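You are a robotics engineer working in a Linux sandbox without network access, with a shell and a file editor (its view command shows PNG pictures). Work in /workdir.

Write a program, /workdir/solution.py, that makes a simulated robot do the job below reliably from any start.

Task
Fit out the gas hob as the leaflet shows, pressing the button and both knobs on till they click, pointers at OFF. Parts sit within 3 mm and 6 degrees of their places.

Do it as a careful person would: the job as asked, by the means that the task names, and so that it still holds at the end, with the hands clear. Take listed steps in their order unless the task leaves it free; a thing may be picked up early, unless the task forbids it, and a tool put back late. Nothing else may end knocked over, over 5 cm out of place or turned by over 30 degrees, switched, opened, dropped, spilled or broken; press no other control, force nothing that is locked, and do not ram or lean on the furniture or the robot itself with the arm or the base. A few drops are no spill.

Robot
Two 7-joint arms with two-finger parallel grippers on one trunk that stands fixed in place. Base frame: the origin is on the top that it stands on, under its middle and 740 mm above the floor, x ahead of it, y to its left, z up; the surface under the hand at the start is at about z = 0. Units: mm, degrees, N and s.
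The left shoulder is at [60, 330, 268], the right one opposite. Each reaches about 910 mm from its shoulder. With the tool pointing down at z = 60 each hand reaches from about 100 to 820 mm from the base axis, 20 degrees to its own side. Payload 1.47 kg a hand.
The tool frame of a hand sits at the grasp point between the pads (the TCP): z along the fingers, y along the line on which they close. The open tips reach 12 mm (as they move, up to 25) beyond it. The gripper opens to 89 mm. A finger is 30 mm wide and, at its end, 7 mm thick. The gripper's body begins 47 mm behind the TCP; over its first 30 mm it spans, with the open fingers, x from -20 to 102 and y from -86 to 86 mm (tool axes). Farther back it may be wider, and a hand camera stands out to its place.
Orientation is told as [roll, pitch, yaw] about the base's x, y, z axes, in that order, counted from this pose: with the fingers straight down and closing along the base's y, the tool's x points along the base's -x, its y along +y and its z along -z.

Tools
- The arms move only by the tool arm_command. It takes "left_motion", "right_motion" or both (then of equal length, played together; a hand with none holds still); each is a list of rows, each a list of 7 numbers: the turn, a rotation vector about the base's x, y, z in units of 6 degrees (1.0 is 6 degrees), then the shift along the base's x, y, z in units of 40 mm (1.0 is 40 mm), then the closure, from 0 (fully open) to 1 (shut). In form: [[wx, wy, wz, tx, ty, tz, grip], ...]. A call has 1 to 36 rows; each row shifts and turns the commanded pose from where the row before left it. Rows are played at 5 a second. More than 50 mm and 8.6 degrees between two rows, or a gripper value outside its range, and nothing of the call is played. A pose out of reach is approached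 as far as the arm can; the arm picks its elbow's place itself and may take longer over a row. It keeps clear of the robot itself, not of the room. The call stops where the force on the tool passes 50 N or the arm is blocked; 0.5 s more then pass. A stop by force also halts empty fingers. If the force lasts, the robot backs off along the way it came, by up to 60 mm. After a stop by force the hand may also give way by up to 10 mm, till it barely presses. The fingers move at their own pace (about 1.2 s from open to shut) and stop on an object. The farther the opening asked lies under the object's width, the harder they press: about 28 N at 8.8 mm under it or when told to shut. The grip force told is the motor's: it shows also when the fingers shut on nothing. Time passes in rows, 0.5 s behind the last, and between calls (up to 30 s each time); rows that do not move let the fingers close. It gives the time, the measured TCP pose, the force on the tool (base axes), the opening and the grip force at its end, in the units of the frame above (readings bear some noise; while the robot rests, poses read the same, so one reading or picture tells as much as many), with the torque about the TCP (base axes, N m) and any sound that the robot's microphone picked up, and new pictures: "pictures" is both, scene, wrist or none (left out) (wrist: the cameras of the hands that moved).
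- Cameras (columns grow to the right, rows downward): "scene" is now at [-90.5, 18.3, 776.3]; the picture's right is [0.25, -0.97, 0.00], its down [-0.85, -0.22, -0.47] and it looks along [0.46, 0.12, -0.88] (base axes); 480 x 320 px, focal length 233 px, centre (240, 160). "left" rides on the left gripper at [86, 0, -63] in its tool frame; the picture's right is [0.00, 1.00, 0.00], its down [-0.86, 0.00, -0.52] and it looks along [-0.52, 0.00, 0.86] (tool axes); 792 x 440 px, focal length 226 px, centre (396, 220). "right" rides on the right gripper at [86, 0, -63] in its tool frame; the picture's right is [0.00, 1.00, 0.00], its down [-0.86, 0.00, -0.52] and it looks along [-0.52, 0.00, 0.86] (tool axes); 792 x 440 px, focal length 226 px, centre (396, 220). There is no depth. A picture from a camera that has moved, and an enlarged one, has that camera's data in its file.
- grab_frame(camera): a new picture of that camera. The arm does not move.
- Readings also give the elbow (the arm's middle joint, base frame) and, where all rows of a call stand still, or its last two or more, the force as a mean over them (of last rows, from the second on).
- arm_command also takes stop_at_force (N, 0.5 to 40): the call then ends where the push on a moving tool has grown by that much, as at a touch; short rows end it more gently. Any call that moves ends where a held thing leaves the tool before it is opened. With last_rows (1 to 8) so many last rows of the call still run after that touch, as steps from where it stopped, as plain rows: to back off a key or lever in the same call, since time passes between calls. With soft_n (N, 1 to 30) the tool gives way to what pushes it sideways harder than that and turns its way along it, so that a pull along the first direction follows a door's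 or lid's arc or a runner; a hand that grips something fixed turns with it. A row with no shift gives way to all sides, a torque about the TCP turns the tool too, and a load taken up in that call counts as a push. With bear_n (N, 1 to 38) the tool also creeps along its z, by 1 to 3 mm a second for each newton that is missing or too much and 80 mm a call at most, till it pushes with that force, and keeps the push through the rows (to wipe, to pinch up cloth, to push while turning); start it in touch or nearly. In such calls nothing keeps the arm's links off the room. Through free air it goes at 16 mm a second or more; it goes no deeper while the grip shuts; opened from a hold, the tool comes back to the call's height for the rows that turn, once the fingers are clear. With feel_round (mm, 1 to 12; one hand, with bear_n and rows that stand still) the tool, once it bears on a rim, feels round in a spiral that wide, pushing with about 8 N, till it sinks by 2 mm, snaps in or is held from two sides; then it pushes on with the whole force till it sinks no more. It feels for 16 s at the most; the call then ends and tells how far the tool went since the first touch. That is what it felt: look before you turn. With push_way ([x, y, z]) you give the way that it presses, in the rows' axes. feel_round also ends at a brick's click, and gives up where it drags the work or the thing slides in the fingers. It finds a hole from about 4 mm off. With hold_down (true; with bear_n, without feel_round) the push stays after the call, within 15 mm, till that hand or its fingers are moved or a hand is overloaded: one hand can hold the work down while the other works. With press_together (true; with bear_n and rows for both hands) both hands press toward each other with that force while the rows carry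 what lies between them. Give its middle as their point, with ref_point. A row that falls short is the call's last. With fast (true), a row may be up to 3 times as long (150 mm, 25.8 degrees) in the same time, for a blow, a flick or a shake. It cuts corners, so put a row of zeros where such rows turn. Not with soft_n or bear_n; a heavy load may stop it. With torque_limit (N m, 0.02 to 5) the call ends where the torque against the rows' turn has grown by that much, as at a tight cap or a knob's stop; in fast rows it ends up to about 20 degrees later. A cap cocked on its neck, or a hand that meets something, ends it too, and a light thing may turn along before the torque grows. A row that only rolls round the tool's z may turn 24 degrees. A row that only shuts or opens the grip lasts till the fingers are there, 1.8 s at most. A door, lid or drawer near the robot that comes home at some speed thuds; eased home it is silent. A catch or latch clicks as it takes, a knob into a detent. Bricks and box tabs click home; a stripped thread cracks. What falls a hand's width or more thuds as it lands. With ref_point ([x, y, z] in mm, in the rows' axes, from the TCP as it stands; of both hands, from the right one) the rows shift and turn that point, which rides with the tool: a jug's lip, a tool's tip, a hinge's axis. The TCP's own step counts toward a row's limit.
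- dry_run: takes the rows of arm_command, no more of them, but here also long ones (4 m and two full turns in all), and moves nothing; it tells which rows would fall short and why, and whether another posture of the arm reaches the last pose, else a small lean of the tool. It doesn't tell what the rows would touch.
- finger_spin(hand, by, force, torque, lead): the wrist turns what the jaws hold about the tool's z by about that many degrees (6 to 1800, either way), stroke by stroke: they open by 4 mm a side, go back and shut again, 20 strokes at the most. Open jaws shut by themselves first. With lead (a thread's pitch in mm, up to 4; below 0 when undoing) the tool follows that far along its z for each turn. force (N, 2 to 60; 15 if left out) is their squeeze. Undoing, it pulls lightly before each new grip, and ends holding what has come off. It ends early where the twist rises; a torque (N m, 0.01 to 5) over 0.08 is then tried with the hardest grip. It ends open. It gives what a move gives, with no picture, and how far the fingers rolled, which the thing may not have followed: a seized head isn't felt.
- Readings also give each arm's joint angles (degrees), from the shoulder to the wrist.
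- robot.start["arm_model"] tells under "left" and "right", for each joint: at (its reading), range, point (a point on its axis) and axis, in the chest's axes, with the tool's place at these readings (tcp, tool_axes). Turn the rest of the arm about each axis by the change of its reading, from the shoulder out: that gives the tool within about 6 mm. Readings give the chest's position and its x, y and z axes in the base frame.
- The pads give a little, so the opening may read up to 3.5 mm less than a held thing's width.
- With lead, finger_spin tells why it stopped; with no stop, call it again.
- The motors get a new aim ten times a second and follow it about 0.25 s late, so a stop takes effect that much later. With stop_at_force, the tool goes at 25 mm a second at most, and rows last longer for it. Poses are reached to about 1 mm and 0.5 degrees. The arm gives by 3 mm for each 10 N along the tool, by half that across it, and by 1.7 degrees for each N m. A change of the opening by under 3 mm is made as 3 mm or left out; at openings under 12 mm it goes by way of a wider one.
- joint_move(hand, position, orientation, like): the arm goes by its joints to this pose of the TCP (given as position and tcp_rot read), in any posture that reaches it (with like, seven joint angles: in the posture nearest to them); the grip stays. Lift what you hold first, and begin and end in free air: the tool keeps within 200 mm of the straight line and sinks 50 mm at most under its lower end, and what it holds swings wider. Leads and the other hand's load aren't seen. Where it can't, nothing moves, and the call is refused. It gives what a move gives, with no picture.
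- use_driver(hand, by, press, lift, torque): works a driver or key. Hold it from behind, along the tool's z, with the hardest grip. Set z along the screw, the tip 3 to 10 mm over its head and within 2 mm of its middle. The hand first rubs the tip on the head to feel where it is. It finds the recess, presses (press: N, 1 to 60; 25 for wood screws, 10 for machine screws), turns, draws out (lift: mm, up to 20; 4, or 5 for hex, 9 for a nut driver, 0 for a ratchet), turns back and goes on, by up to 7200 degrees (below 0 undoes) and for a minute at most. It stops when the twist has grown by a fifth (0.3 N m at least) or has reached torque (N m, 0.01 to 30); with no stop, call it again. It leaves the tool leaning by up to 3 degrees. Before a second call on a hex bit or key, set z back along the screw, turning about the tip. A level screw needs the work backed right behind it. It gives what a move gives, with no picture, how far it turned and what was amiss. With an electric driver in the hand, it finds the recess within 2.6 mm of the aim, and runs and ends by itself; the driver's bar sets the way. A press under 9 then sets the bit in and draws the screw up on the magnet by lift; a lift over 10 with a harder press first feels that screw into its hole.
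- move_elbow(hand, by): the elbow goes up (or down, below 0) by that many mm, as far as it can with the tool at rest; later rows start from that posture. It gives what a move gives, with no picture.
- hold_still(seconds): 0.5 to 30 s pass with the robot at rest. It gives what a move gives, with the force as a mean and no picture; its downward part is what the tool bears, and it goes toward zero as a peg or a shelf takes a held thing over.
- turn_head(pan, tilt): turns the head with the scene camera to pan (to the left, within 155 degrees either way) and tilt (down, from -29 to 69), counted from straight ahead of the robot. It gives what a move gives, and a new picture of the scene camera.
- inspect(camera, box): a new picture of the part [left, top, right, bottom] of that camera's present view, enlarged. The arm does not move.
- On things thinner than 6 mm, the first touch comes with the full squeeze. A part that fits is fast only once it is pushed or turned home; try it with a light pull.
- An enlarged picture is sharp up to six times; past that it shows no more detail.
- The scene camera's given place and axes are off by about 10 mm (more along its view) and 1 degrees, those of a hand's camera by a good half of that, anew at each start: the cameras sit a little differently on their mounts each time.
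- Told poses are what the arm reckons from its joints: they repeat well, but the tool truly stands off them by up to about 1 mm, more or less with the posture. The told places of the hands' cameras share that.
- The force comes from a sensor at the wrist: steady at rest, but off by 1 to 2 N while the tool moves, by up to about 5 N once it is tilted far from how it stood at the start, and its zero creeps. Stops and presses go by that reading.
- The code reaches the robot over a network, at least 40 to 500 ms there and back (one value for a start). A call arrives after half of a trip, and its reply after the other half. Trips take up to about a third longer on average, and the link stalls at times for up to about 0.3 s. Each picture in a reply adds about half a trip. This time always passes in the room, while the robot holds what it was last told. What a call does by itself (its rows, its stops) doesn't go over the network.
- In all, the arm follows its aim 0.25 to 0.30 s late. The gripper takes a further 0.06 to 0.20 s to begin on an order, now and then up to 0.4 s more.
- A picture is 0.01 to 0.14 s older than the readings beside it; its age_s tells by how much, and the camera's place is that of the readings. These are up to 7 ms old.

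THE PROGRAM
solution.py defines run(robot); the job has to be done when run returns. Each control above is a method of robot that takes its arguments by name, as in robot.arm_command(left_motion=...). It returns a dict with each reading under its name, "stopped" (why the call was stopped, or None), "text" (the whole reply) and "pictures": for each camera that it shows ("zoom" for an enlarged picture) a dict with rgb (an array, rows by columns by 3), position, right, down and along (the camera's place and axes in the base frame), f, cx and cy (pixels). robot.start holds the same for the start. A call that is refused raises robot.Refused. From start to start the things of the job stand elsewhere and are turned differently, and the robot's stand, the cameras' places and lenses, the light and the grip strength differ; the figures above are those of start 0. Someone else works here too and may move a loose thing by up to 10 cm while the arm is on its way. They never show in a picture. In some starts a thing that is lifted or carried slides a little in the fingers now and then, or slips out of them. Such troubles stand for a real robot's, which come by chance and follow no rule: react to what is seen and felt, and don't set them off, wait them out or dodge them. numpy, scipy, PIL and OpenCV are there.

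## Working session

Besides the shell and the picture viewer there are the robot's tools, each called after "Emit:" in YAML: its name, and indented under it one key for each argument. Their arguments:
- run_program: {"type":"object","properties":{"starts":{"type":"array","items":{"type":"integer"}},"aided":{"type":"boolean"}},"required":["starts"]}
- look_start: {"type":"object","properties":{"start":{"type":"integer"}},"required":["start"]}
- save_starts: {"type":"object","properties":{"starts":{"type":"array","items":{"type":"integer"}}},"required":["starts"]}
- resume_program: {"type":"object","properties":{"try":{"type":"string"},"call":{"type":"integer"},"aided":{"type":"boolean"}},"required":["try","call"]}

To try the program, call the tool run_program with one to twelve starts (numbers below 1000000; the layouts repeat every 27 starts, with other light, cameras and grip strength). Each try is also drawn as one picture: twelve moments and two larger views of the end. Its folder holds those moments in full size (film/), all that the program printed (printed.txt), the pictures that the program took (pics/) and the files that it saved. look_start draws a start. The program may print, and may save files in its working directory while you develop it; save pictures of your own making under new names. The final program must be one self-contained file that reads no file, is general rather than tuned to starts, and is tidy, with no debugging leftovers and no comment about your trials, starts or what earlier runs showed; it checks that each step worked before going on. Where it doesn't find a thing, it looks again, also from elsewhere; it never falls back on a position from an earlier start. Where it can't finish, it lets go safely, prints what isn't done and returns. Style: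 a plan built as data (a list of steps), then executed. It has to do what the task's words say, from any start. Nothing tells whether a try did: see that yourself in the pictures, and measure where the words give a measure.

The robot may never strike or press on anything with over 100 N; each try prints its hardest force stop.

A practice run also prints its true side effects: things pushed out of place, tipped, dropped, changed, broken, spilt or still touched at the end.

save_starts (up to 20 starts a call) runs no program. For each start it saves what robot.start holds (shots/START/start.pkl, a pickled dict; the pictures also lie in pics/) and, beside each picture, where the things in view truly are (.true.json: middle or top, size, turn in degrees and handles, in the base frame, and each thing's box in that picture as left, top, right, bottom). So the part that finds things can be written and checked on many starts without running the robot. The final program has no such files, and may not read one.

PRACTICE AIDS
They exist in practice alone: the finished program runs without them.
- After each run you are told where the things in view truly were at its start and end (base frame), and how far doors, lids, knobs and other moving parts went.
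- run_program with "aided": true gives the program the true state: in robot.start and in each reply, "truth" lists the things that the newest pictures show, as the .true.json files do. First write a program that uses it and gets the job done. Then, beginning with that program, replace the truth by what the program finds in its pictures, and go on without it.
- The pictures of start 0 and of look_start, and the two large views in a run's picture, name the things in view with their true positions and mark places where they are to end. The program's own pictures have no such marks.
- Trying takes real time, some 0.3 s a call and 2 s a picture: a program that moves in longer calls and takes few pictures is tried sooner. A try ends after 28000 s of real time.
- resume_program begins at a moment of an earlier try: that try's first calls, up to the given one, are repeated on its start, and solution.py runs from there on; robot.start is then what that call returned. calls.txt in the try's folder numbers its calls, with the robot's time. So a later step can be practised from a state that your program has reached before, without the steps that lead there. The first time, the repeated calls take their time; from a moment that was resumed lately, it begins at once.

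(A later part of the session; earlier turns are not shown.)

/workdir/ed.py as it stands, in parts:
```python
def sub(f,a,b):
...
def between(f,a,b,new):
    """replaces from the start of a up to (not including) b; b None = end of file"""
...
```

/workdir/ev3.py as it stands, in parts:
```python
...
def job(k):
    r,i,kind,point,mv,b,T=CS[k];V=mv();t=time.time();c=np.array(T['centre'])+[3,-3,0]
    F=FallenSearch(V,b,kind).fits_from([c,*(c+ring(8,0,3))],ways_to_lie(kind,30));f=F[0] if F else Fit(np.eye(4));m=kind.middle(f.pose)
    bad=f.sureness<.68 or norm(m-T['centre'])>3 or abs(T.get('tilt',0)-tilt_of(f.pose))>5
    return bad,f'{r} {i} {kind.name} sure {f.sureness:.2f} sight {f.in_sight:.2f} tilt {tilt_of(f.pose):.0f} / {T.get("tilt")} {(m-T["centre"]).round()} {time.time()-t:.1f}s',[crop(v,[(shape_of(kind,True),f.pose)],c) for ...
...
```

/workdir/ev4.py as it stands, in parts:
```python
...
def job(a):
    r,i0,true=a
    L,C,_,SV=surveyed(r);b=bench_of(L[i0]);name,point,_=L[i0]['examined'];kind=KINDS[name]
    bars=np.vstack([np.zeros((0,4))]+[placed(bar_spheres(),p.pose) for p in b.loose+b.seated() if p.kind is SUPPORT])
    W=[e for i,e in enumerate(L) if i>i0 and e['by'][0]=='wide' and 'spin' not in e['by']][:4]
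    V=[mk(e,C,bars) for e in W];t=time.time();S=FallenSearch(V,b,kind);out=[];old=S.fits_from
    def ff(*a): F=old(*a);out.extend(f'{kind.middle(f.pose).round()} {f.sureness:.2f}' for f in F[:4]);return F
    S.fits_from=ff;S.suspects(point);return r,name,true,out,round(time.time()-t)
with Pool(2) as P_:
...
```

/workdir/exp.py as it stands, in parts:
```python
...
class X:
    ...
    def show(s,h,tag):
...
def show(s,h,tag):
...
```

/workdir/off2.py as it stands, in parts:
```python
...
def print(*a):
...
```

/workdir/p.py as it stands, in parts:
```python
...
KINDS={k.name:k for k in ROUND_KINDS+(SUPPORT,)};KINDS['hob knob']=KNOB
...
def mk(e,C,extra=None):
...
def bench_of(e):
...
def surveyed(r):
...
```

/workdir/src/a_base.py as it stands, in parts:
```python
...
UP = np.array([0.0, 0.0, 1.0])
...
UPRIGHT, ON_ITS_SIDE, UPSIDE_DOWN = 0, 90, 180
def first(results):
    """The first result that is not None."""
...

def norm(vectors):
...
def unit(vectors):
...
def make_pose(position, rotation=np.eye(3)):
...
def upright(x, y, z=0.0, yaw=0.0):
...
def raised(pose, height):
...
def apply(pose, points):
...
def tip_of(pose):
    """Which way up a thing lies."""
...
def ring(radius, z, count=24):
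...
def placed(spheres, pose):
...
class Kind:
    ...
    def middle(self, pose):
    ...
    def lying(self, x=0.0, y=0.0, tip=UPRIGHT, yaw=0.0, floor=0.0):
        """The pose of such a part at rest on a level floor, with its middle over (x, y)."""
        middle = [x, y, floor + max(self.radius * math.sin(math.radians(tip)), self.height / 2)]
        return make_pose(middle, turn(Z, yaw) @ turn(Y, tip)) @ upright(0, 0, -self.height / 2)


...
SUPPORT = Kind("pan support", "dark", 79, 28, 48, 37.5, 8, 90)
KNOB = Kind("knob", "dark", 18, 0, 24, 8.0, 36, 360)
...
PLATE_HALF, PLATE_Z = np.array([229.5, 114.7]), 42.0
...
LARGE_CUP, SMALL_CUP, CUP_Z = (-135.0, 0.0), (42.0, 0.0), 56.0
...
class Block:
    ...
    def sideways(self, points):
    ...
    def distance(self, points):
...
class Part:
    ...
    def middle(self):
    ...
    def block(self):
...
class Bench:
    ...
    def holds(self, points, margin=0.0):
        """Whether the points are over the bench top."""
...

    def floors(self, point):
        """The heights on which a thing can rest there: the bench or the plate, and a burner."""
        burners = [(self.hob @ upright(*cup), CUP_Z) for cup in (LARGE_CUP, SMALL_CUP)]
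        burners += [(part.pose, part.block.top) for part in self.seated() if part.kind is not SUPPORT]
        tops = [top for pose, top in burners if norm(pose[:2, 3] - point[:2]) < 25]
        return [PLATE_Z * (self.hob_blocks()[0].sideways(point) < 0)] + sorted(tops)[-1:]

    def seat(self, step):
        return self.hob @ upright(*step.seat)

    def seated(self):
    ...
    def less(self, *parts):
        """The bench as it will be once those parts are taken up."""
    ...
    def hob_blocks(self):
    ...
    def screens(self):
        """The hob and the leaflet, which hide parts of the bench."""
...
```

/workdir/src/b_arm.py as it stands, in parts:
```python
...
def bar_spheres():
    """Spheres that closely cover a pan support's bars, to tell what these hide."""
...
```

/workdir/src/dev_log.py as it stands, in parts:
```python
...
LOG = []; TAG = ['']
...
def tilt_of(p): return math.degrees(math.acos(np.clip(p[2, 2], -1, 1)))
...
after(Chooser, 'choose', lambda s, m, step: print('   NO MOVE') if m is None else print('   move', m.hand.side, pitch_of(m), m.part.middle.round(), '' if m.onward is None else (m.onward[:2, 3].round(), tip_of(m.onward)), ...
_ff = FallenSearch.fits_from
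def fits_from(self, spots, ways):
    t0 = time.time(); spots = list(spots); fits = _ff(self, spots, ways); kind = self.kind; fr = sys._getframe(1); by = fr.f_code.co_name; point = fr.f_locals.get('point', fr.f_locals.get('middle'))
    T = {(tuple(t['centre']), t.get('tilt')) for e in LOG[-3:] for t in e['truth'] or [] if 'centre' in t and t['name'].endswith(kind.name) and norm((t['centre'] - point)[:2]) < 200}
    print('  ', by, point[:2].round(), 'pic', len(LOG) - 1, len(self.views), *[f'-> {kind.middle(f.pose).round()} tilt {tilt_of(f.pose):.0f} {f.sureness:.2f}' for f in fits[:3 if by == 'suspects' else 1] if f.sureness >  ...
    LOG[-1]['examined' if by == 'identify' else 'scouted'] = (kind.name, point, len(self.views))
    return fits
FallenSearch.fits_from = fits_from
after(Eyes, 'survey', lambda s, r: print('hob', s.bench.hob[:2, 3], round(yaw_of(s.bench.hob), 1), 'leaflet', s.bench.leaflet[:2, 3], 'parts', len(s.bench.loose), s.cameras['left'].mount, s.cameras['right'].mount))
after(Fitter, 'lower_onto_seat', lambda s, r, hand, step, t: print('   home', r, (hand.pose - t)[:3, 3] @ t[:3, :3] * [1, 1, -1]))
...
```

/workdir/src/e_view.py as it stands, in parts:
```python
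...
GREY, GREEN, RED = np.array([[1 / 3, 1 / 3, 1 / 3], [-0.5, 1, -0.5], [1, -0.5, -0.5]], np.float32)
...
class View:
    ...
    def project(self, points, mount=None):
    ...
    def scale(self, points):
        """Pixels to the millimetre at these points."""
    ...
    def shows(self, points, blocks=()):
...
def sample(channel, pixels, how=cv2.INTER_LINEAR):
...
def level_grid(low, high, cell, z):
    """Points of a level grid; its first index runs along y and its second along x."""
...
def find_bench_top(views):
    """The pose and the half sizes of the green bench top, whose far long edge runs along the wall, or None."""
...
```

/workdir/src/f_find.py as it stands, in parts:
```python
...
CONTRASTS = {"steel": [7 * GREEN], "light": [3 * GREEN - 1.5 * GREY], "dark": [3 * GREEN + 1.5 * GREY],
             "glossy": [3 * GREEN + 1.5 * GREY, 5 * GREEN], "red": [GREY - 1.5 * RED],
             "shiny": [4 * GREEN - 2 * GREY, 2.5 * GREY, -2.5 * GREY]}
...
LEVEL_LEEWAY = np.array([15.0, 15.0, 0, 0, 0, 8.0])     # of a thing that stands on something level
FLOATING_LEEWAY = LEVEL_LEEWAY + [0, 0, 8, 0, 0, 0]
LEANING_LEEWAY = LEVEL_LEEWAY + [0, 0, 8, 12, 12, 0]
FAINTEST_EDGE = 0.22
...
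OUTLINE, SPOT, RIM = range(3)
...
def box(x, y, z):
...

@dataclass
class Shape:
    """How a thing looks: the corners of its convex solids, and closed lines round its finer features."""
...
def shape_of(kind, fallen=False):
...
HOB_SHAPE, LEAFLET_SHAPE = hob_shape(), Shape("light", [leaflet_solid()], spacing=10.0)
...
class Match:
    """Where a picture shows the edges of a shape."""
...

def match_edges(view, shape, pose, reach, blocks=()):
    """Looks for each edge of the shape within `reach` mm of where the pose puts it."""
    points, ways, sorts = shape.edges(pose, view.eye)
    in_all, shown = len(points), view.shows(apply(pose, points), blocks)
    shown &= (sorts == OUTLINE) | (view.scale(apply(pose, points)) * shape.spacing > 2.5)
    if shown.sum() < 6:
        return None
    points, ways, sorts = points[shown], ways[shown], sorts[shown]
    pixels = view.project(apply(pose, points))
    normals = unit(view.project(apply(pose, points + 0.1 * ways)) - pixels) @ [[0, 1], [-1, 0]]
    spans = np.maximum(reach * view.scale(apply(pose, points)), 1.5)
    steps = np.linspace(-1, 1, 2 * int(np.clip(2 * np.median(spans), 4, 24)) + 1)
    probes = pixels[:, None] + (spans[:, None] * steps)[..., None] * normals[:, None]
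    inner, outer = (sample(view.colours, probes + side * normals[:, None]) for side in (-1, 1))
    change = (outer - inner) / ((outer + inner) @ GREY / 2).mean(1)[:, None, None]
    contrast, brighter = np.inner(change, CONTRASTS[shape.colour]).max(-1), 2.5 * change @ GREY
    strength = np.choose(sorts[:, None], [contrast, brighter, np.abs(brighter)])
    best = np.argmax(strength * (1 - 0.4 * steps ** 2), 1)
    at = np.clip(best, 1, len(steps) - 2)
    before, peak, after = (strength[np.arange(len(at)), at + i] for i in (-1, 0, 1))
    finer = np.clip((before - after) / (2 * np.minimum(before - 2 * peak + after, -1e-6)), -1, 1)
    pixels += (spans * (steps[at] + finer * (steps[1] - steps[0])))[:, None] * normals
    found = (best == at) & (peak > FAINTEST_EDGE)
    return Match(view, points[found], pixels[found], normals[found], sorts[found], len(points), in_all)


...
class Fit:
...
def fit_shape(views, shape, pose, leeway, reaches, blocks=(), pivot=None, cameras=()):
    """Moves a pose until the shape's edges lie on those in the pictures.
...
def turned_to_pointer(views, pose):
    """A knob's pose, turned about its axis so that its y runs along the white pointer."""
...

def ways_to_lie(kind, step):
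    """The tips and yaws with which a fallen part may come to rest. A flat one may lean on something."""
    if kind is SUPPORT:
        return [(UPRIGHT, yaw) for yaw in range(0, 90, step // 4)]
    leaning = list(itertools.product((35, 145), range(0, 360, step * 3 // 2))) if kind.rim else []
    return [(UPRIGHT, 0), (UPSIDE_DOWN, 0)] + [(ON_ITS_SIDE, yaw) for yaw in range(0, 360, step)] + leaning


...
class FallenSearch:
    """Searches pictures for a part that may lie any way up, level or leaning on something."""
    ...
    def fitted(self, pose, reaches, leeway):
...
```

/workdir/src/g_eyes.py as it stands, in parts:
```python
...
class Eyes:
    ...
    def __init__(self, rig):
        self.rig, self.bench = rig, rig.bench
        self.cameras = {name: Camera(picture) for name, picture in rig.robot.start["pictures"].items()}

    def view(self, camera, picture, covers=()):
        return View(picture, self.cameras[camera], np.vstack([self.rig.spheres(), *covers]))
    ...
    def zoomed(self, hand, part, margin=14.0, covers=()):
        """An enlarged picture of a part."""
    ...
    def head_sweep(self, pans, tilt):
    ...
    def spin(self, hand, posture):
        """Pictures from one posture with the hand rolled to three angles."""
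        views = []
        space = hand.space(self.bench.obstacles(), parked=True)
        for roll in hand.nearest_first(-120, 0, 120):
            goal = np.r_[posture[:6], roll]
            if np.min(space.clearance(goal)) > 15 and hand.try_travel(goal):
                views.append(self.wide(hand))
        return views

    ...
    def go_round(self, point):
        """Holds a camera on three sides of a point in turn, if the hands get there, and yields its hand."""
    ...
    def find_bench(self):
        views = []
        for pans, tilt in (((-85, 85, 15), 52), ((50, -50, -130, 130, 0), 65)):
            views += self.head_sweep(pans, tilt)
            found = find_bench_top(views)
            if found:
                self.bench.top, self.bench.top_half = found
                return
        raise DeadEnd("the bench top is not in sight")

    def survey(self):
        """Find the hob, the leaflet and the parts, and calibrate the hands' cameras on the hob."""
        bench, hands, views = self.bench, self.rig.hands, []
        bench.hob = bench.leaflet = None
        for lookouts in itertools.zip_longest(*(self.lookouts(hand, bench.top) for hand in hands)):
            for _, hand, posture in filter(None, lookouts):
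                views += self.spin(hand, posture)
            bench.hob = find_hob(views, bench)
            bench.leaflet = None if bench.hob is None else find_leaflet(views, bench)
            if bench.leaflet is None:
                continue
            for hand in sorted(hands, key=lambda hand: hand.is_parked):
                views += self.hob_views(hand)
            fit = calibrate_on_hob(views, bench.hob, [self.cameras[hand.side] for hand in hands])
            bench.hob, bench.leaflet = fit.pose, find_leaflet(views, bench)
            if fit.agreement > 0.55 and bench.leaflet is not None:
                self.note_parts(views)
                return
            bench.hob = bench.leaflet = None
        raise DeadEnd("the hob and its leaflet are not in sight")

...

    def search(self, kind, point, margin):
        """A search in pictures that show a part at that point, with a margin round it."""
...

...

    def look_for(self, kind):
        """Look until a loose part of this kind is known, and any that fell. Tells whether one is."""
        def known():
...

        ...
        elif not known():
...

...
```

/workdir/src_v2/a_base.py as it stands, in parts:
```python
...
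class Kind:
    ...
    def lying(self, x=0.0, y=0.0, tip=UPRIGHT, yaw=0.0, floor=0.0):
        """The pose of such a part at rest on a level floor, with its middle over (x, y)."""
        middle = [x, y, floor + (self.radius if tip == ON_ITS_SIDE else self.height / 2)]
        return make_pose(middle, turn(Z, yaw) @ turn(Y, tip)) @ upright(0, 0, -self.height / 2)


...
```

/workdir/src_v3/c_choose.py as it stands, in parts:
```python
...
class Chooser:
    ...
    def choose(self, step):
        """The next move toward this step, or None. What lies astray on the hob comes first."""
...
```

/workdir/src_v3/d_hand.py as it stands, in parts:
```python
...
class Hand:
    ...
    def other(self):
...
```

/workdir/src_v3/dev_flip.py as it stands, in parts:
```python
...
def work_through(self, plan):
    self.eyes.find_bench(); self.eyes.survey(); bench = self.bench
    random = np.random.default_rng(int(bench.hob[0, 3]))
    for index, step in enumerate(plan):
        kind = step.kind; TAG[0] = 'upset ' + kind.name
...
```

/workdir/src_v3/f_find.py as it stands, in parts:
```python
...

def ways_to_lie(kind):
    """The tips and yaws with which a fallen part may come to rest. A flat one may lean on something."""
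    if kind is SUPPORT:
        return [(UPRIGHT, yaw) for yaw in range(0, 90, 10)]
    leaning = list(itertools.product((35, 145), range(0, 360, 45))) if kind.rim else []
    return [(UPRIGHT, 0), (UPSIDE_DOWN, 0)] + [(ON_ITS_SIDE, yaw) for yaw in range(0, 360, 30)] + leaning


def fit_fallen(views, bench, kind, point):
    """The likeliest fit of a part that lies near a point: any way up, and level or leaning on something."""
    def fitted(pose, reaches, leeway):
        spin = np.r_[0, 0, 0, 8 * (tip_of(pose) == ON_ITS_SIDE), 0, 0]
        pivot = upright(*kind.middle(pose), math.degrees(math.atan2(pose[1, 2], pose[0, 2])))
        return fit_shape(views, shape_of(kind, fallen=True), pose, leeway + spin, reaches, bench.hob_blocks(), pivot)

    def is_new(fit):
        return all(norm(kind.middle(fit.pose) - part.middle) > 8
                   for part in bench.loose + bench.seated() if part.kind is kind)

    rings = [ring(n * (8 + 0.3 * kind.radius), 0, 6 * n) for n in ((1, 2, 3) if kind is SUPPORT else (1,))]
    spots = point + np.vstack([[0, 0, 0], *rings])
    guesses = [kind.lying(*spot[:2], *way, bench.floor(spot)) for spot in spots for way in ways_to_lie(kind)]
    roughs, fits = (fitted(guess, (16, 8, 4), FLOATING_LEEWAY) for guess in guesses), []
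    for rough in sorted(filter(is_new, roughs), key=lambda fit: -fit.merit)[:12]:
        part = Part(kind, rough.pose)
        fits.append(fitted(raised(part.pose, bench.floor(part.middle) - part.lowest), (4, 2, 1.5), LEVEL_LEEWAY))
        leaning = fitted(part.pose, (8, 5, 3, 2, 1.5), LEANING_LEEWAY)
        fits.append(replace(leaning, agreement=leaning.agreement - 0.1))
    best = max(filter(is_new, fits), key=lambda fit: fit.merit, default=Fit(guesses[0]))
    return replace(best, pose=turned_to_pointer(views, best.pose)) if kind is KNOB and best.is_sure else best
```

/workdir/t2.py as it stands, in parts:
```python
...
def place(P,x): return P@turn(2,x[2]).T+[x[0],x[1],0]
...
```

```bash
cd /workdir && cat > x.py <<'E'
from ev3 import *
for r,i0,true,way in [('031_start10',22,(113,101,10),(180,0)),('031_start0',23,(276,243,52),(180,0)),('031_start10',146,(242,446,53),(90,60))]:
    L,C,_,SV=surveyed(r);b=bench_of(L[i0]);name,point,_=L[i0]['examined'];kind=KINDS[name];c=np.array(true,float)
    bars=np.vstack([np.zeros((0,4))]+[placed(bar_spheres(),p.pose) for p in b.loose+b.seated() if p.kind is SUPPORT])
    W=[e for i,e in enumerate(L) if i>i0 and e['by'][0]=='wide' and 'spin' not in e['by']][:4]
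    V=[mk(e,C,bars) for e in W];S=FallenSearch(V,b,kind)
    for reaches,lee in (((12,7,4),FLOATING_LEEWAY),((12,7,4),LEVEL_LEEWAY),((16,8,4),LEVEL_LEEWAY),((14,10,6,3),LEVEL_LEEWAY)):
      for d in (4,8,12,16):
        F=[S.fitted(kind.lying(*(c+o)[:2],*way,b.floors(c)[0]),reaches,lee) for o in ring(d,0,8)]
        G=[f for f in F if norm(kind.middle(f.pose)-c)<3]
        print(d,len(G),f'{np.mean([f.sureness for f in G] or [0]):.2f} {np.mean([f.merit for f in G] or [0]):.2f}',end=' | ')
      print(name,reaches,lee[2])
E
python3 x.py
```

```text
4 8 0.99 1.23 | 8 8 0.99 1.23 | 12 0 0.00 0.00 | 16 0 0.00 0.00 | small burner crown (12, 7, 4) 8.0
4 8 0.99 1.23 | 8 8 0.99 1.23 | 12 0 0.00 0.00 | 16 0 0.00 0.00 | small burner crown (12, 7, 4) 0.0
4 8 0.99 1.23 | 8 8 0.99 1.23 | 12 0 0.00 0.00 | 16 0 0.00 0.00 | small burner crown (16, 8, 4) 0.0
4 8 1.00 1.23 | 8 8 1.00 1.23 | 12 0 0.00 0.00 | 16 0 0.00 0.00 | small burner crown (14, 10, 6, 3) 0.0
4 0 0.00 0.00 | 8 0 0.00 0.00 | 12 0 0.00 0.00 | 16 0 0.00 0.00 | small burner crown (12, 7, 4) 8.0
4 0 0.00 0.00 | 8 3 0.59 0.59 | 12 1 0.60 0.60 | 16 0 0.00 0.00 | small burner crown (12, 7, 4) 0.0
4 0 0.00 0.00 | 8 0 0.00 0.00 | 12 0 0.00 0.00 | 16 0 0.00 0.00 | small burner crown (16, 8, 4) 0.0
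4 0 0.00 0.00 | 8 0 0.00 0.00 | 12 0 0.00 0.00 | 16 1 0.52 0.52 | small burner crown (14, 10, 6, 3) 0.0
4 2 0.24 0.24 | 8 2 0.35 0.35 | 12 2 0.32 0.32 | 16 0 0.00 0.00 | spark button (12, 7, 4) 8.0
4 1 0.21 0.21 | 8 2 0.28 0.28 | 12 0 0.00 0.00 | 16 0 0.00 0.00 | spark button (12, 7, 4) 0.0
4 0 0.00 0.00 | 8 0 0.00 0.00 | 12 0 0.00 0.00 | 16 0 0.00 0.00 | spark button (16, 8, 4) 0.0
4 0 0.00 0.00 | 8 0 0.00 0.00 | 12 0 0.00 0.00 | 16 0 0.00 0.00 | spark button (14, 10, 6, 3) 0.0
```

```bash
cd /workdir && cat > x.py <<'E'
from ed import *
between('f_find.py','def match_edges(','@dataclass\nclass Fit:','''def expected_edges(view, shape, pose, blocks):
    """Where the pose puts those edges of the shape that the picture can show, or None."""
    points, ways, sorts = shape.edges(pose, view.eye)
    in_all, shown = len(points), view.shows(apply(pose, points), blocks)
    shown &= (sorts == OUTLINE) | (view.scale(apply(pose, points)) * shape.spacing > 2.5)
    if shown.sum() < 6:
        return None
    points, ways, sorts = points[shown], ways[shown], sorts[shown]
    pixels = view.project(apply(pose, points))
    normals = unit(view.project(apply(pose, points + 0.1 * ways)) - pixels) @ [[0, 1], [-1, 0]]
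    return Match(view, points, pixels, normals, sorts, len(points), in_all)


def edge_strength(edges, colour, shifts, width=1.0):
    """How strongly each edge shows when it is shifted by each of these amounts, all in pixels."""
    inner, outer = (sample(edges.view.colours, (edges.pixels + side * edges.normals)[:, None] + shifts)
                    for side in (-width, width))
    change = (outer - inner) / ((outer + inner) @ GREY / 2).mean(1)[:, None, None]
    contrast, brighter = np.max([change @ mix for mix in CONTRASTS[colour]], 0), 2.5 * change @ GREY
    return np.choose(edges.sorts[:, None], [contrast, brighter, np.abs(brighter)])


def match_edges(view, shape, pose, reach, blocks=()):
    """Looks for each edge of the shape within `reach` mm of where the pose puts it."""
    edges = expected_edges(view, shape, pose, blocks)
    if edges is None:
        return None
    spans = np.maximum(reach * view.scale(apply(pose, edges.points)), 1.5)
    steps = np.linspace(-1, 1, 2 * int(np.clip(2 * np.median(spans), 4, 24)) + 1)
    strength = edge_strength(edges, shape.colour, (spans[:, None] * steps)[..., None] * edges.normals[:, None])
    best = np.argmax(strength * (1 - 0.4 * steps ** 2), 1)
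    at = np.clip(best, 1, len(steps) - 2)
    before, peak, after = (strength[np.arange(len(at)), at + i] for i in (-1, 0, 1))
    finer = np.clip((before - after) / (2 * np.minimum(before - 2 * peak + after, -1e-6)), -1, 1)
    pixels = edges.pixels + (spans * (steps[at] + finer * (steps[1] - steps[0])))[:, None] * edges.normals
    found = (best == at) & (peak > FAINTEST_EDGE)
    return replace(edges, points=edges.points[found], pixels=pixels[found], normals=edges.normals[found],
                   sorts=edges.sorts[found])


''')
between('f_find.py','def ways_to_lie(',None,'''def ways_to_lie(kind):
    """The tips and yaws with which a fallen part may come to rest. A flat one may lean on something."""
    if kind is SUPPORT:
        return [(UPRIGHT, yaw) for yaw in range(0, 90, 5)]
    leaning = list(itertools.product((20, 40, 140, 160), range(0, 360, 30))) if kind.rim else []
    return [(UPRIGHT, 0), (UPSIDE_DOWN, 0)] + [(ON_ITS_SIDE, yaw) for yaw in range(0, 360, 15)] + leaning


@dataclass
class FallenSearch:
    """Searches pictures for a part that may lie any way up, level or leaning on something."""
    views: list
    bench: Bench
    kind: Kind

    def __post_init__(self):
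        self.shape, self.blocks = shape_of(self.kind, fallen=True), self.bench.screens()
        self.step = 2 + 0.05 * self.kind.radius
        self.shifts = self.step * box(range(-6, 7), range(-6, 7), [0])

    def scanned(self, pose):
        """The pose, shifted on the level to where most of the shape's edges show."""
        middle, found = self.kind.middle(pose), [np.zeros((10, len(self.shifts)))]
        for edges in filter(None, (expected_edges(view, self.shape, pose, self.blocks) for view in self.views)):
            shifts = edges.view.project(middle + self.shifts) - edges.view.project(middle)
            strength = edge_strength(edges, self.shape.colour, shifts, 0.6 * self.step * edges.view.scale(middle))
            found.append(np.clip(strength[edges.sorts != SPOT] / FAINTEST_EDGE - 0.5, 0, 1))
        shares = np.vstack(found).mean(0)
        return Fit(make_pose(self.shifts[np.argmax(shares)]) @ pose, shares.max(), 1.0)

    def fitted(self, pose, reaches, leeway):
        rolling = np.r_[0, 0, 0, 8 * (tip_of(pose) == ON_ITS_SIDE), 0, 0]
        pivot = upright(*self.kind.middle(pose), math.degrees(math.atan2(pose[Y, Z], pose[X, Z])))
        return fit_shape(self.views, self.shape, pose, leeway + rolling, reaches, self.blocks, pivot)

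    def refined(self, rough):
        """A level fit and a leaning one; the freer fit counts for less."""
        pose = turned_to_pointer(self.views, rough.pose) if self.kind is KNOB else rough.pose
        leaning = self.fitted(pose, np.geomspace(1 + 0.2 * self.kind.radius, 1.5, 6), LEANING_LEEWAY)
        return self.fitted(pose, (4, 2, 1.5), LEVEL_LEEWAY), replace(leaning, agreement=leaning.agreement - 0.08)

    def is_possible(self, fit):
        """Whether the fit is not one of a known part, and sinks into neither the bench nor the hob."""
        corners = apply(fit.pose, np.vstack(self.shape.solids))
        known = [part for part in self.bench.loose + self.bench.seated()
                 if (part.kind is SUPPORT) == (self.kind is SUPPORT)]
        return (corners[:, 2].min() > -3 and self.bench.hob_blocks()[1].distance(corners).min() > -1
                and all(norm(self.kind.middle(fit.pose) - part.middle) > 12 for part in known))

    def thinned(self, fits, count):
        """The possible fits, the likeliest first, with no more than so many at any one place."""
        kept = []
        for fit in filter(self.is_possible, sorted(fits, key=lambda fit: -fit.merit)[:600]):
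            near = [norm(self.kind.middle(fit.pose) - self.kind.middle(other.pose)) < 20 for other in kept]
            if fit.agreement > 0.2 and sum(near) < count:
                kept.append(fit)
        return kept

    def guesses(self, tile):
        """The poses to scan from, unless there is only bare bench to be seen round that point."""
        points = tile + 1.3 * self.shifts + 9 * UP
        covered = [view.shows(points) & (view.at(view.bench, points) < 0.5) for view in self.views]
        floors = self.bench.floors(tile, 6 * self.step) if np.sum(covered) > 3 else []
        poses = [self.kind.lying(*tile[:2], *way) for way in ways_to_lie(self.kind)]
        lowest = [apply(pose, np.vstack(self.shape.solids))[:, 2].min() for pose in poses]
        return [raised(pose, floor - low) for floor in floors for pose, low in zip(poses, lowest)]

    def fits(self, point, radius):
        """Fits within that distance of a point, the likeliest first."""
        tiles = 13 * self.step * box(range(-6, 7), range(-6, 7), [0])
        tiles = tiles[norm(tiles) <= radius] + [*point[:2], 0]
        roughs = [self.scanned(pose) for tile in tiles[self.bench.holds(tiles)] for pose in self.guesses(tile)]
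        return self.thinned([fit for rough in self.thinned(roughs, 8)[:48] for fit in self.refined(rough)], 1)

''')
between('a_base.py','    def floors(self, point):','    def seat(','''    def floors(self, point, reach):
        """The heights on which a thing can rest near a point: the bench, the plate, a burner."""
        burners = [(self.hob @ upright(*cup), CUP_Z) for cup in (LARGE_CUP, SMALL_CUP)]
        burners += [(part.pose, part.block.top) for part in self.seated() if part.kind is not SUPPORT]
        tops = sorted(top for pose, top in burners if norm(pose[:2, 3] - point[:2]) < 25 + reach)
        beside = self.hob_blocks()[0].sideways(point)
        return [0.0] * int(beside > -reach) + [PLATE_Z] * int(beside < reach) + tops[-1:]

''')
sub('a_base.py','''floor + max(self.radius * math.sin(math.radians(tip)), self.height / 2)]''','''floor + (self.radius if tip == ON_ITS_SIDE else self.height / 2)]''')
between('g_eyes.py','    def search(self, kind','    def look_for(','''    def search(self, kind, point, radius):
        """Fits of a fallen part within that distance of a point, from pictures taken all round it."""
        bench, suspect = self.bench, Part(kind, make_pose(point - kind.height / 2 * UP))
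        bars = [placed(bar_spheres(), part.pose) for part in bench.loose + bench.seated() if part.kind is SUPPORT]
        views = [self.zoomed(hand, suspect, 25 + 0.7 * radius, bars) for hand in self.go_round(point)]
        return FallenSearch(views, bench, kind).fits(point, radius)

    def find_fallen(self, kind):
        """Search the bench area by area, from where the part was lost, with a close look at each suspect."""
        bench, near = self.bench, self.bench.last_seen.get(kind, self.bench.top)[:3, 3]
        areas = apply(bench.top, level_grid(120 - bench.top_half, bench.top_half - 60, 205, 0).reshape(-1, 3))
        for area in [near, *sorted(areas, key=lambda area: norm(area - near))]:
            suspects = self.search(kind, np.r_[area[:2], 40], 170)[:3]
            for point in [kind.middle(fit.pose) for fit in suspects if fit.sureness > 0.45]:
                pose = first(fit.pose for fit in self.search(kind, point, 0) if fit.is_sure)
                if pose is not None:
                    bench.loose.append(Part(kind, pose))
                    bench.fallen.remove(kind)
                    return

''')
between('dev_log.py','_ff = FallenSearch',"after(Eyes, 'survey'",'''_ff = FallenSearch.fits
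def _fits(self, point, radius):
    t0 = time.time(); fits = _ff(self, point, radius); kind = self.kind
    T = {(tuple(t['centre']), t.get('tilt')) for e in LOG[-3:] for t in e['truth'] or [] if 'centre' in t and t['name'].endswith(kind.name) and norm((t['centre'] - point)[:2]) < 60 + radius}
    print('  ', 'scout' if radius else 'close', point[:2].round(), 'pic', len(LOG) - 1, len(self.views), *[f'-> {kind.middle(f.pose).round()} t{tilt_of(f.pose):.0f} {f.sureness:.2f}' for f in fits[:2 if radius else 1] if f.sureness > .4], *T, f'{time.time() - t0:.0f}s')
    LOG[-1]['scouted' if radius else 'examined'] = (kind.name, point, len(self.views))
    return fits
FallenSearch.fits = _fits
''')
# scene camera
sub('g_eyes.py','''        views = []
        for pans, tilt in (((-85, 85, 15), 52), ((50, -50, -130, 130, 0), 65)):
            views += self.head_sweep(pans, tilt)
            found = find_bench_top(views)
''','''        for pans, tilt in (((-85, 85, 15), 52), ((50, -50, -130, 130, 0), 65)):
            self.overviews += self.head_sweep(pans, tilt)
            found = find_bench_top(self.overviews)
''')
sub('g_eyes.py','''    def survey(self):''','''    def refine_bench(self):
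        """Measure the bench top again, with the head's camera calibrated on the hob."""
        fit = fit_shape(self.overviews, HOB_SHAPE, self.bench.hob, np.zeros(6), (30, 16, 10, 6, 4),
                        cameras=[self.cameras["scene"]])
        found = fit.agreement > 0.7 and find_bench_top(self.overviews)
        if found:
            self.bench.top, self.bench.top_half = found

    def survey(self):''')
sub('g_eyes.py','''start["pictures"].items()}
''','''start["pictures"].items()}
        self.overviews = []
''')
sub('h_work.py','''        self.eyes.survey()
        tries''','''        self.eyes.survey()
        self.eyes.refine_bench()
        tries''')
sub('dev_flip.py','self.eyes.survey(); ','self.eyes.survey(); self.eyes.refine_bench(); ')
E
python3 x.py; sed -i 's/\.fits_from(\[c,\*(c+ring(8,0,3))\],ways_to_lie(kind,30))/.fits(c,0)/' ev3.py; python3 ev3.py 029 030 031; python3 - <<'E'
s=open('/workdir/ev4.py').read()
s=s.replace(";out=[];old=S.fits_from","").replace("    def ff(*a): F=old(*a);out.extend(f'{kind.middle(f.pose).round()} {f.sureness:.2f}' for f in F[:4]);return F\n    S.fits_from=ff;S.suspects(point);","    out=[f'{kind.middle(f.pose).round()} {f.sureness:.2f}' for f in S.fits(point,170)[:4]];")
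open('/workdir/ev4.py','w').write(s)
E
python3 ev4.py
```

```text
030_start4 64 spark button sure 0.32 sight 1.00 tilt 90 / 0 [  6.  -6. -22.] 0.9s
030_start7 62 spark button sure 0.88 sight 1.00 tilt 1 / 180 [0. 0. 3.] 0.3s
74 cases
031_start0 knob (279, 111, 60) ['[279. 111.  60.] 0.86', '[235. 390.  60.] 0.53', '[235. 250.  60.] 0.52', '[321. 160.  93.] 0.36'] 9
031_start10 spark button (242, 446, 53) ['[241. 446.  53.] 0.87', '[340. 494.  52.] 0.55', '[322. 463.  53.] 0.49', '[357. 291.  53.] 0.47'] 12
031_start3 knob (332, 63, 94) ['[332.  63.  94.] 0.67', '[264.  -5.  61.] 0.54', '[258.  43.  60.] 0.48', '[263.  16.  62.] 0.43'] 10
031_start0 small burner crown (276, 243, 52) ['[276. 243.  51.] 0.68', '[307. 335.  59.] 0.51', '[316. 321.  73.] 0.47', '[312. 162.  51.] 0.34'] 28
031_start10 small burner crown (113, 101, 10) ['[113. 102.   9.] 0.99', '[196.  63.  22.] 0.50', '[ 99. 340.  22.] 0.38', '[111. 320.  23.] 0.36'] 16
031_start4 small burner cap (376, 486, 53) ['[377. 485.  50.] 0.86', '[334. 623.  22.] 0.57', '[526. 624.  50.] 0.51', '[512. 613.  65.] 0.38'] 22
029_start0 small burner crown (294, 200, 58) ['[295. 200.  61.] 0.56', '[309. 328.  64.] 0.49', '[312. 170.  51.] 0.37', '[325. 152.  65.] 0.33'] 29
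```

```bash
cd /workdir && ls && wc -l src/*.py && cat build.py && cat anom.sh hl.sh
```

```text
anom.sh
base.py
body.py
build.py
data.py
dry2.py
dryan.py
ed.py
ev1.py
ev2.py
ev3.py
ev4.py
exp.py
head.py
hl.sh
k1.py
kin.py
lay.py
mont.py
off1.py
off2.py
off2d.py
p.py
pics
runs
shots
solution.py
src
src_v1
src_v2
src_v3
start0
t.py
t2.py
t3.py
top.py
v
vis.py
x.py
   344 src/a_base.py
   337 src/b_arm.py
   218 src/c_choose.py
   202 src/d_hand.py
    36 src/dev_dry.py
    36 src/dev_flip.py
    74 src/dev_log.py
     5 src/dev_room.py
    35 src/dev_scatter.py
     4 src/dev_surv.py
   124 src/e_view.py
   469 src/f_find.py
   233 src/g_eyes.py
   236 src/h_work.py
  2353 total
import sys,glob
parts=sorted(f for f in glob.glob('/workdir/src/?_*.py'))+[f'/workdir/src/dev_{n}.py' for n in sys.argv[1:]]
open('/workdir/solution.py','w').write(''.join(open(f).read() for f in parts))
#!/bin/bash
# prints only the unusual lines of the runs given
for d in "$@"; do echo "#### $d"; grep -v "on seat True\|home True\|SLID.* 0\.[6-9][0-9] [01]\.[0-9]*$\|SLID.* 1\.00 [01]\.[0-9]*$\|heard: snap\|sank\|^==\|move \(left\|right\) 0 \[[^]]*\]  $\|^hob \|REFUSED.*no way there" $d/out.txt | cut -c1-${W:-170} | uniq -c | sed 's/^ *1 //'; done
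#!/bin/bash
for d in "$@"; do echo "### $d"; grep -v "REFUSED\|on seat True\|home True\|^UPSET\|^== [^u]\|heard: snap\|SLID" $d/out.txt | sed 's/burner //; s/\.0\b//g; s/\. \+/ /g; s/\.\]/]/g; s/; the commanded pose is now the measured one//; s/  */ /g' | cut -c1-${W:-170} | head -${N:-70}; done
```

```bash
cd /workdir && cat src/a_base.py
```

```text
"""Fit out a gas hob: burner crowns, burner caps, pan supports, knobs and spark button.

The robot surveys the bench with its cameras, calibrates them on the hob, builds the plan as a list
of steps and carries these out one by one, checking each by touch, sound and sight.
Units are mm, degrees and N; a pose is a 4 x 4 matrix in the base frame.
"""
import functools
import itertools
import math
from dataclasses import dataclass, field, replace

import cv2
import numpy as np
from scipy.ndimage import gaussian_filter1d
from scipy.spatial.distance import cdist
from scipy.spatial.transform import Rotation


class Setback(Exception):
    """An action did not work out; its step may be tried again."""


class HobMoved(Setback):
    """The bench has to be surveyed anew."""


class DeadEnd(Exception):
    """The job cannot be finished."""


# ----------------------------------------------------------------------------------------------------
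# Geometry

X, Y, Z = range(3)
UP = np.array([0.0, 0.0, 1.0])
TOOL_DOWN = np.diag([-1.0, 1.0, -1.0])
UPRIGHT, ON_ITS_SIDE, UPSIDE_DOWN = 0, 90, 180


def first(results):
    """The first result that is not None."""
    return next((result for result in results if result is not None), None)


def norm(vectors):
    return np.linalg.norm(vectors, axis=-1)


def unit(vectors):
    return vectors / np.maximum(norm(vectors), 1e-9)[..., None]


def wrap(angle, period=360.0):
    return (angle + period / 2) % period - period / 2


def turn(axis, degrees):
    """Rotation matrices about a coordinate axis, for one angle or many."""
    angle = np.radians(np.asarray(degrees, float))
    i, j = (axis + 1) % 3, (axis + 2) % 3
    rotation = np.zeros(angle.shape + (3, 3))
    rotation[..., axis, axis] = 1
    rotation[..., i, i] = rotation[..., j, j] = np.cos(angle)
    rotation[..., j, i], rotation[..., i, j] = np.sin(angle), -np.sin(angle)
    return rotation


def rotation_by(vector):
    return Rotation.from_rotvec(vector, degrees=True).as_matrix()


def make_pose(position, rotation=np.eye(3)):
    pose = np.eye(4)
    pose[:3, :3], pose[:3, 3] = rotation, position
    return pose


def upright(x, y, z=0.0, yaw=0.0):
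    return make_pose([x, y, z], turn(Z, yaw))


def raised(pose, height):
    return make_pose(pose[:3, 3] + height * UP, pose[:3, :3])


def inverse(pose):
    return np.linalg.inv(pose)


def apply(pose, points):
    return np.asarray(points, float) @ pose[:3, :3].T + pose[:3, 3]


def yaw_of(pose):
    return math.degrees(math.atan2(pose[1, 0], pose[0, 0]))


def tip_of(pose):
    """Which way up a thing lies."""
    return 90 * round(math.degrees(math.acos(np.clip(pose[2, 2], -1, 1))) / 90)


def apart(a, b):
    """Horizontal distance between two poses."""
    return float(norm(a[:2, 3] - b[:2, 3]))


def angle_between(a, b):
    return math.degrees(Rotation.from_matrix(a[:3, :3] @ b[:3, :3].T).magnitude())


def ring(radius, z, count=24):
    angles = np.arange(count) * 2 * np.pi / count
    return np.stack([radius * np.cos(angles), radius * np.sin(angles), np.full(count, float(z))], 1)


def placed(spheres, pose):
    return np.c_[apply(pose, spheres[:, :3]), spheres[:, 3]]


def beads(start, end, radius, count):
    """Spheres (x, y, z, radius) strung along a line."""
    return [(*point, radius) for point in np.linspace(start, end, count)]


# ----------------------------------------------------------------------------------------------------
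# The hob, its parts and the plan

@dataclass(frozen=True)
class Kind:
    """A kind of part. Its frame stands on the middle of its foot."""
    name: str
    colour: str
    radius: float       # of the rim, or half the side of a pan support
    rim: float          # height at which the rim begins
    height: float
    tip_height: float   # of the fingertips above the foot, when it is gripped
    width: float        # between the fingers, when it is gripped
    period: float       # it looks the same after this turn; 0 for any turn

    def middle(self, pose):
        return apply(pose, [0, 0, self.height / 2])

    def lying(self, x=0.0, y=0.0, tip=UPRIGHT, yaw=0.0, floor=0.0):
        """The pose of such a part at rest on a level floor, with its middle over (x, y)."""
        middle = [x, y, floor + (self.radius if tip == ON_ITS_SIDE else self.height / 2)]
        return make_pose(middle, turn(Z, yaw) @ turn(Y, tip)) @ upright(0, 0, -self.height / 2)


LARGE_CROWN = Kind("large burner crown", "light", 30, 9, 20, 10.5, 60, 0)
SMALL_CROWN = Kind("small burner crown", "light", 23, 9, 20, 10.5, 46, 0)
LARGE_CAP = Kind("large burner cap", "dark", 30, 7, 16, 9.0, 60, 0)
SMALL_CAP = Kind("small burner cap", "dark", 23, 7, 16, 9.0, 46, 0)
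SUPPORT = Kind("pan support", "dark", 79, 28, 48, 37.5, 8, 90)
KNOB = Kind("knob", "dark", 18, 0, 24, 8.0, 36, 360)
BUTTON = Kind("spark button", "red", 11, 0, 18, 6.0, 22, 0)
ROUND_KINDS = (LARGE_CROWN, SMALL_CROWN, LARGE_CAP, SMALL_CAP, KNOB, BUTTON)
SUPPORT_LEG = 74.0      # the legs stand this far from the middle along both axes
SUPPORT_HOLD = 42.0     # a pan support is taken by one of its bars, this far from the middle

# The hob's x points to its controls and its y from the spindles to their OFF dots.
PLATE_HALF, PLATE_Z = np.array([229.5, 114.7]), 42.0
BODY_HALF, BODY_Z = PLATE_HALF - 15, 40.0
LARGE_CUP, SMALL_CUP, CUP_Z = (-135.0, 0.0), (42.0, 0.0), 56.0
SPINDLES, BUTTON_STEM = ((183.0, 72.0), (183.0, -2.0)), (183.0, -74.0)
OFF_DOTS = ((183.2, 99.4), (183.2, 25.3))
ELECTRODES = ((42, 32), (53, 31), (-135, 39), (-124, 38))
SOCKETS = ((116, 74), (-32, -74), (-61, 74), (-209, -74))

LEAFLET_HALF, LEAFLET_HEIGHT, LEAFLET_LEAN = np.array([210.0, 96.5]), 268.0, 0.48
END_ROOM = 140.0        # a wall may stand this far beyond either end of the bench


@dataclass(frozen=True)
class Step:
    """Put one part on its seat, given in the hob's frame; some are then pressed on till they click."""
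    label: str
    kind: Kind
    seat: tuple
    lead: float             # this far above its seat the part first meets the hob
    press: bool = False


PLAN = [
    Step("small crown on its cup", SMALL_CROWN, (*SMALL_CUP, 47.0), 9.0),
    Step("large crown on its cup", LARGE_CROWN, (*LARGE_CUP, 47.0), 9.0),
    Step("small cap on its crown", SMALL_CAP, (*SMALL_CUP, 60.0), 7.0),
    Step("large cap on its crown", LARGE_CAP, (*LARGE_CUP, 60.0), 7.0),
    Step("pan support over the small burner", SUPPORT, (*SMALL_CUP, 42.0), 5.0),
    Step("pan support over the large burner", SUPPORT, (*LARGE_CUP, 42.0), 5.0),
    Step("rear knob, pointer at OFF", KNOB, (*SPINDLES[0], 45.0), 11.0, press=True),
    Step("front knob, pointer at OFF", KNOB, (*SPINDLES[1], 45.0), 11.0, press=True),
    Step("spark button", BUTTON, (*BUTTON_STEM, 45.0), 8.5, press=True),
]


# ----------------------------------------------------------------------------------------------------
# What is known of the bench

@dataclass
class Block:
    """An obstacle: an upright box with rounded corners. Its +y face may lean back."""
    pose: np.ndarray
    half: tuple
    rounding: float
    top: float
    bottom: float = -1000.0
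    lean: float = 0.0

    def sideways(self, points):
        flat = (points[..., :2] - self.pose[:2, 3]) @ self.pose[:2, :2]
        outside = np.abs(flat) - self.half
        if self.lean:
            face = (flat[..., 1] - self.half[1] + self.lean * points[..., 2]) / math.hypot(1, self.lean)
            outside[..., 1] = np.maximum(outside[..., 1], face)
        return norm(np.maximum(outside, 0)) + np.minimum(outside.max(-1), 0) - self.rounding

    def distance(self, points):
        beside = self.sideways(points)
        beyond = np.maximum(points[..., 2] - self.top, self.bottom - points[..., 2])
        inside = np.minimum(np.maximum(beside, beyond), 0)
        return np.hypot(np.maximum(beside, 0), np.maximum(beyond, 0)) + inside

    def hides(self, points, eye, margin=3.0):
        """Whether the block, less its rounding, stands between the eye and the points."""
        faces = np.array([[1, 0, 0], [-1, 0, 0], [0, 1, self.lean], [0, -1, 0], [0, 0, 1], [0, 0, -1]])
        limits = np.r_[np.repeat(self.half, 2) + margin, self.top - 1, margin - self.bottom]
        at_points, at_eye = (apply(inverse(self.pose), p) @ faces.T - limits for p in (points, eye))
        crossing = at_points / np.where(at_points == at_eye, 1e-9, at_points - at_eye)
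        enters = np.where(at_points > 0, np.where(at_eye > 0, 2, crossing), 0).max(-1)
        return enters < np.where((at_points <= 0) & (at_eye > 0), crossing, 1).min(-1)


@dataclass(eq=False)
class Part:
    kind: Kind
    pose: np.ndarray

    @property
    def middle(self):
        return self.kind.middle(self.pose)

    @property
    def lowest(self):
        axis = self.pose[:3, 2]
        return self.middle[2] - abs(axis[2]) * self.kind.height / 2 - norm(axis[:2]) * self.kind.radius

    @property
    def stands_on_bench(self):
        return self.pose[2, 2] > 0.999 and self.pose[2, 3] < 3

    @property
    def block(self):
        kind, (x, y, z) = self.kind, self.middle
        top = 2 * z - self.lowest
        if kind is SUPPORT:
            return Block(upright(x, y, 0, yaw_of(self.pose)), (kind.radius, kind.radius), 0, top)
        return Block(upright(x, y), (0, 0), kind.radius, top)


@dataclass
class Bench:
    top: np.ndarray = None          # pose of the bench top's middle; its y points away from the wall
    top_half: np.ndarray = None
    hob: np.ndarray = None
    leaflet: np.ndarray = None      # its y points out of the printed face
    loose: list = field(default_factory=list)
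    fitted: list = field(default_factory=list)      # the steps whose parts are on their seats
    last_seen: dict = field(default_factory=dict)   # for a kind, where such a part went missing
    fallen: set = field(default_factory=set)        # the kinds of which a missing part may lie any way up

    def holds(self, points, margin=0.0):
        """Whether the points are over the bench top."""
        return (np.abs(apply(inverse(self.top), points)[..., :2]) < self.top_half - margin).all(-1)

    def floors(self, point, reach):
        """The heights on which a thing can rest near a point: the bench, the plate, a burner."""
        burners = [(self.hob @ upright(*cup), CUP_Z) for cup in (LARGE_CUP, SMALL_CUP)]
        burners += [(part.pose, part.block.top) for part in self.seated() if part.kind is not SUPPORT]
        tops = sorted(top for pose, top in burners if norm(pose[:2, 3] - point[:2]) < 25 + reach)
        beside = self.hob_blocks()[0].sideways(point)
        return [0.0] * int(beside > -reach) + [PLATE_Z] * int(beside < reach) + tops[-1:]

    def seat(self, step):
        return self.hob @ upright(*step.seat)

    def seated(self):
        return [Part(step.kind, self.seat(step)) for step in self.fitted]

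    def astray_on_hob(self):
        """The loose parts that lie on the hob or lean on it."""
        return [part for part in self.loose if part.block.top > PLATE_Z + 10
                and self.hob_blocks()[0].sideways(part.middle) < part.kind.radius]

    def less(self, *parts):
        """The bench as it will be once those parts are taken up."""
        return replace(self, loose=[part for part in self.loose if part not in parts], fitted=[
            step for step in self.fitted if not any(np.allclose(part.pose, self.seat(step)) for part in parts)])

    def forget(self, part):
        rest, self.last_seen[part.kind] = self.less(part), upright(*part.middle[:2])
        self.loose, self.fitted = rest.loose, rest.fitted

    def doubt(self, part):
        """The part may have fallen, rolled or tipped over from there."""
        self.forget(part)
        self.fallen.add(part.kind)

    def undo(self, step):
        self.doubt(Part(step.kind, self.seat(step)))

    def still_loose(self, kind):
        """How many parts of a kind have yet to be fitted."""
        return sum(step.kind is kind and step not in self.fitted for step in PLAN)

    def hob_blocks(self):
        return [Block(self.hob, PLATE_HALF, 0, PLATE_Z, BODY_Z), Block(self.hob, BODY_HALF, 0, BODY_Z)]

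    def screens(self):
        """The hob and the leaflet, which hide parts of the bench."""
        return self.hob_blocks() + [Block(self.leaflet, LEAFLET_HALF, 0, LEAFLET_HEIGHT, lean=LEAFLET_LEAN)]

    def obstacles(self, without=None):
        """All that stands on the bench, less the part `without` and what is right under its middle."""
        length, depth = self.top_half
        walls = [Block(self.top @ upright(0, 0, 0, yaw) @ upright(distance + 4000, 0), (4000, 4000), 0, 4000)
                 for yaw, distance in ((-90, depth), (0, length + END_ROOM), (180, length + END_ROOM))]
        if self.hob is None or self.leaflet is None:
            return walls + [Block(self.top, (4000, 4000), 0, LEAFLET_HEIGHT)]
        posts = [(LARGE_CUP, 32, CUP_Z), (SMALL_CUP, 25, CUP_Z), (BUTTON_STEM, 4, 54)]
        posts += [(xy, 3, 57) for xy in SPINDLES] + [(xy, 3.5, 66) for xy in ELECTRODES]
        posts += [(xy, 9, 47) for xy in SOCKETS]
        blocks = [Block(self.hob @ upright(*xy), (0, 0), radius, top) for xy, radius, top in posts]
        blocks += [part.block for part in self.loose + self.seated()]
        if without is not None:
            own = without.block
            blocks = [block for block in blocks if apart(block.pose, own.pose) > 6 or block.top > own.top + 5]
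        return walls + self.screens() + blocks

    def carrying_height(self):
        """Height of a carried part's foot: enough to pass over the hob and all that is on it."""
        return max([66.0] + [step.seat[2] + step.kind.height for step in self.fitted]) + 22
```

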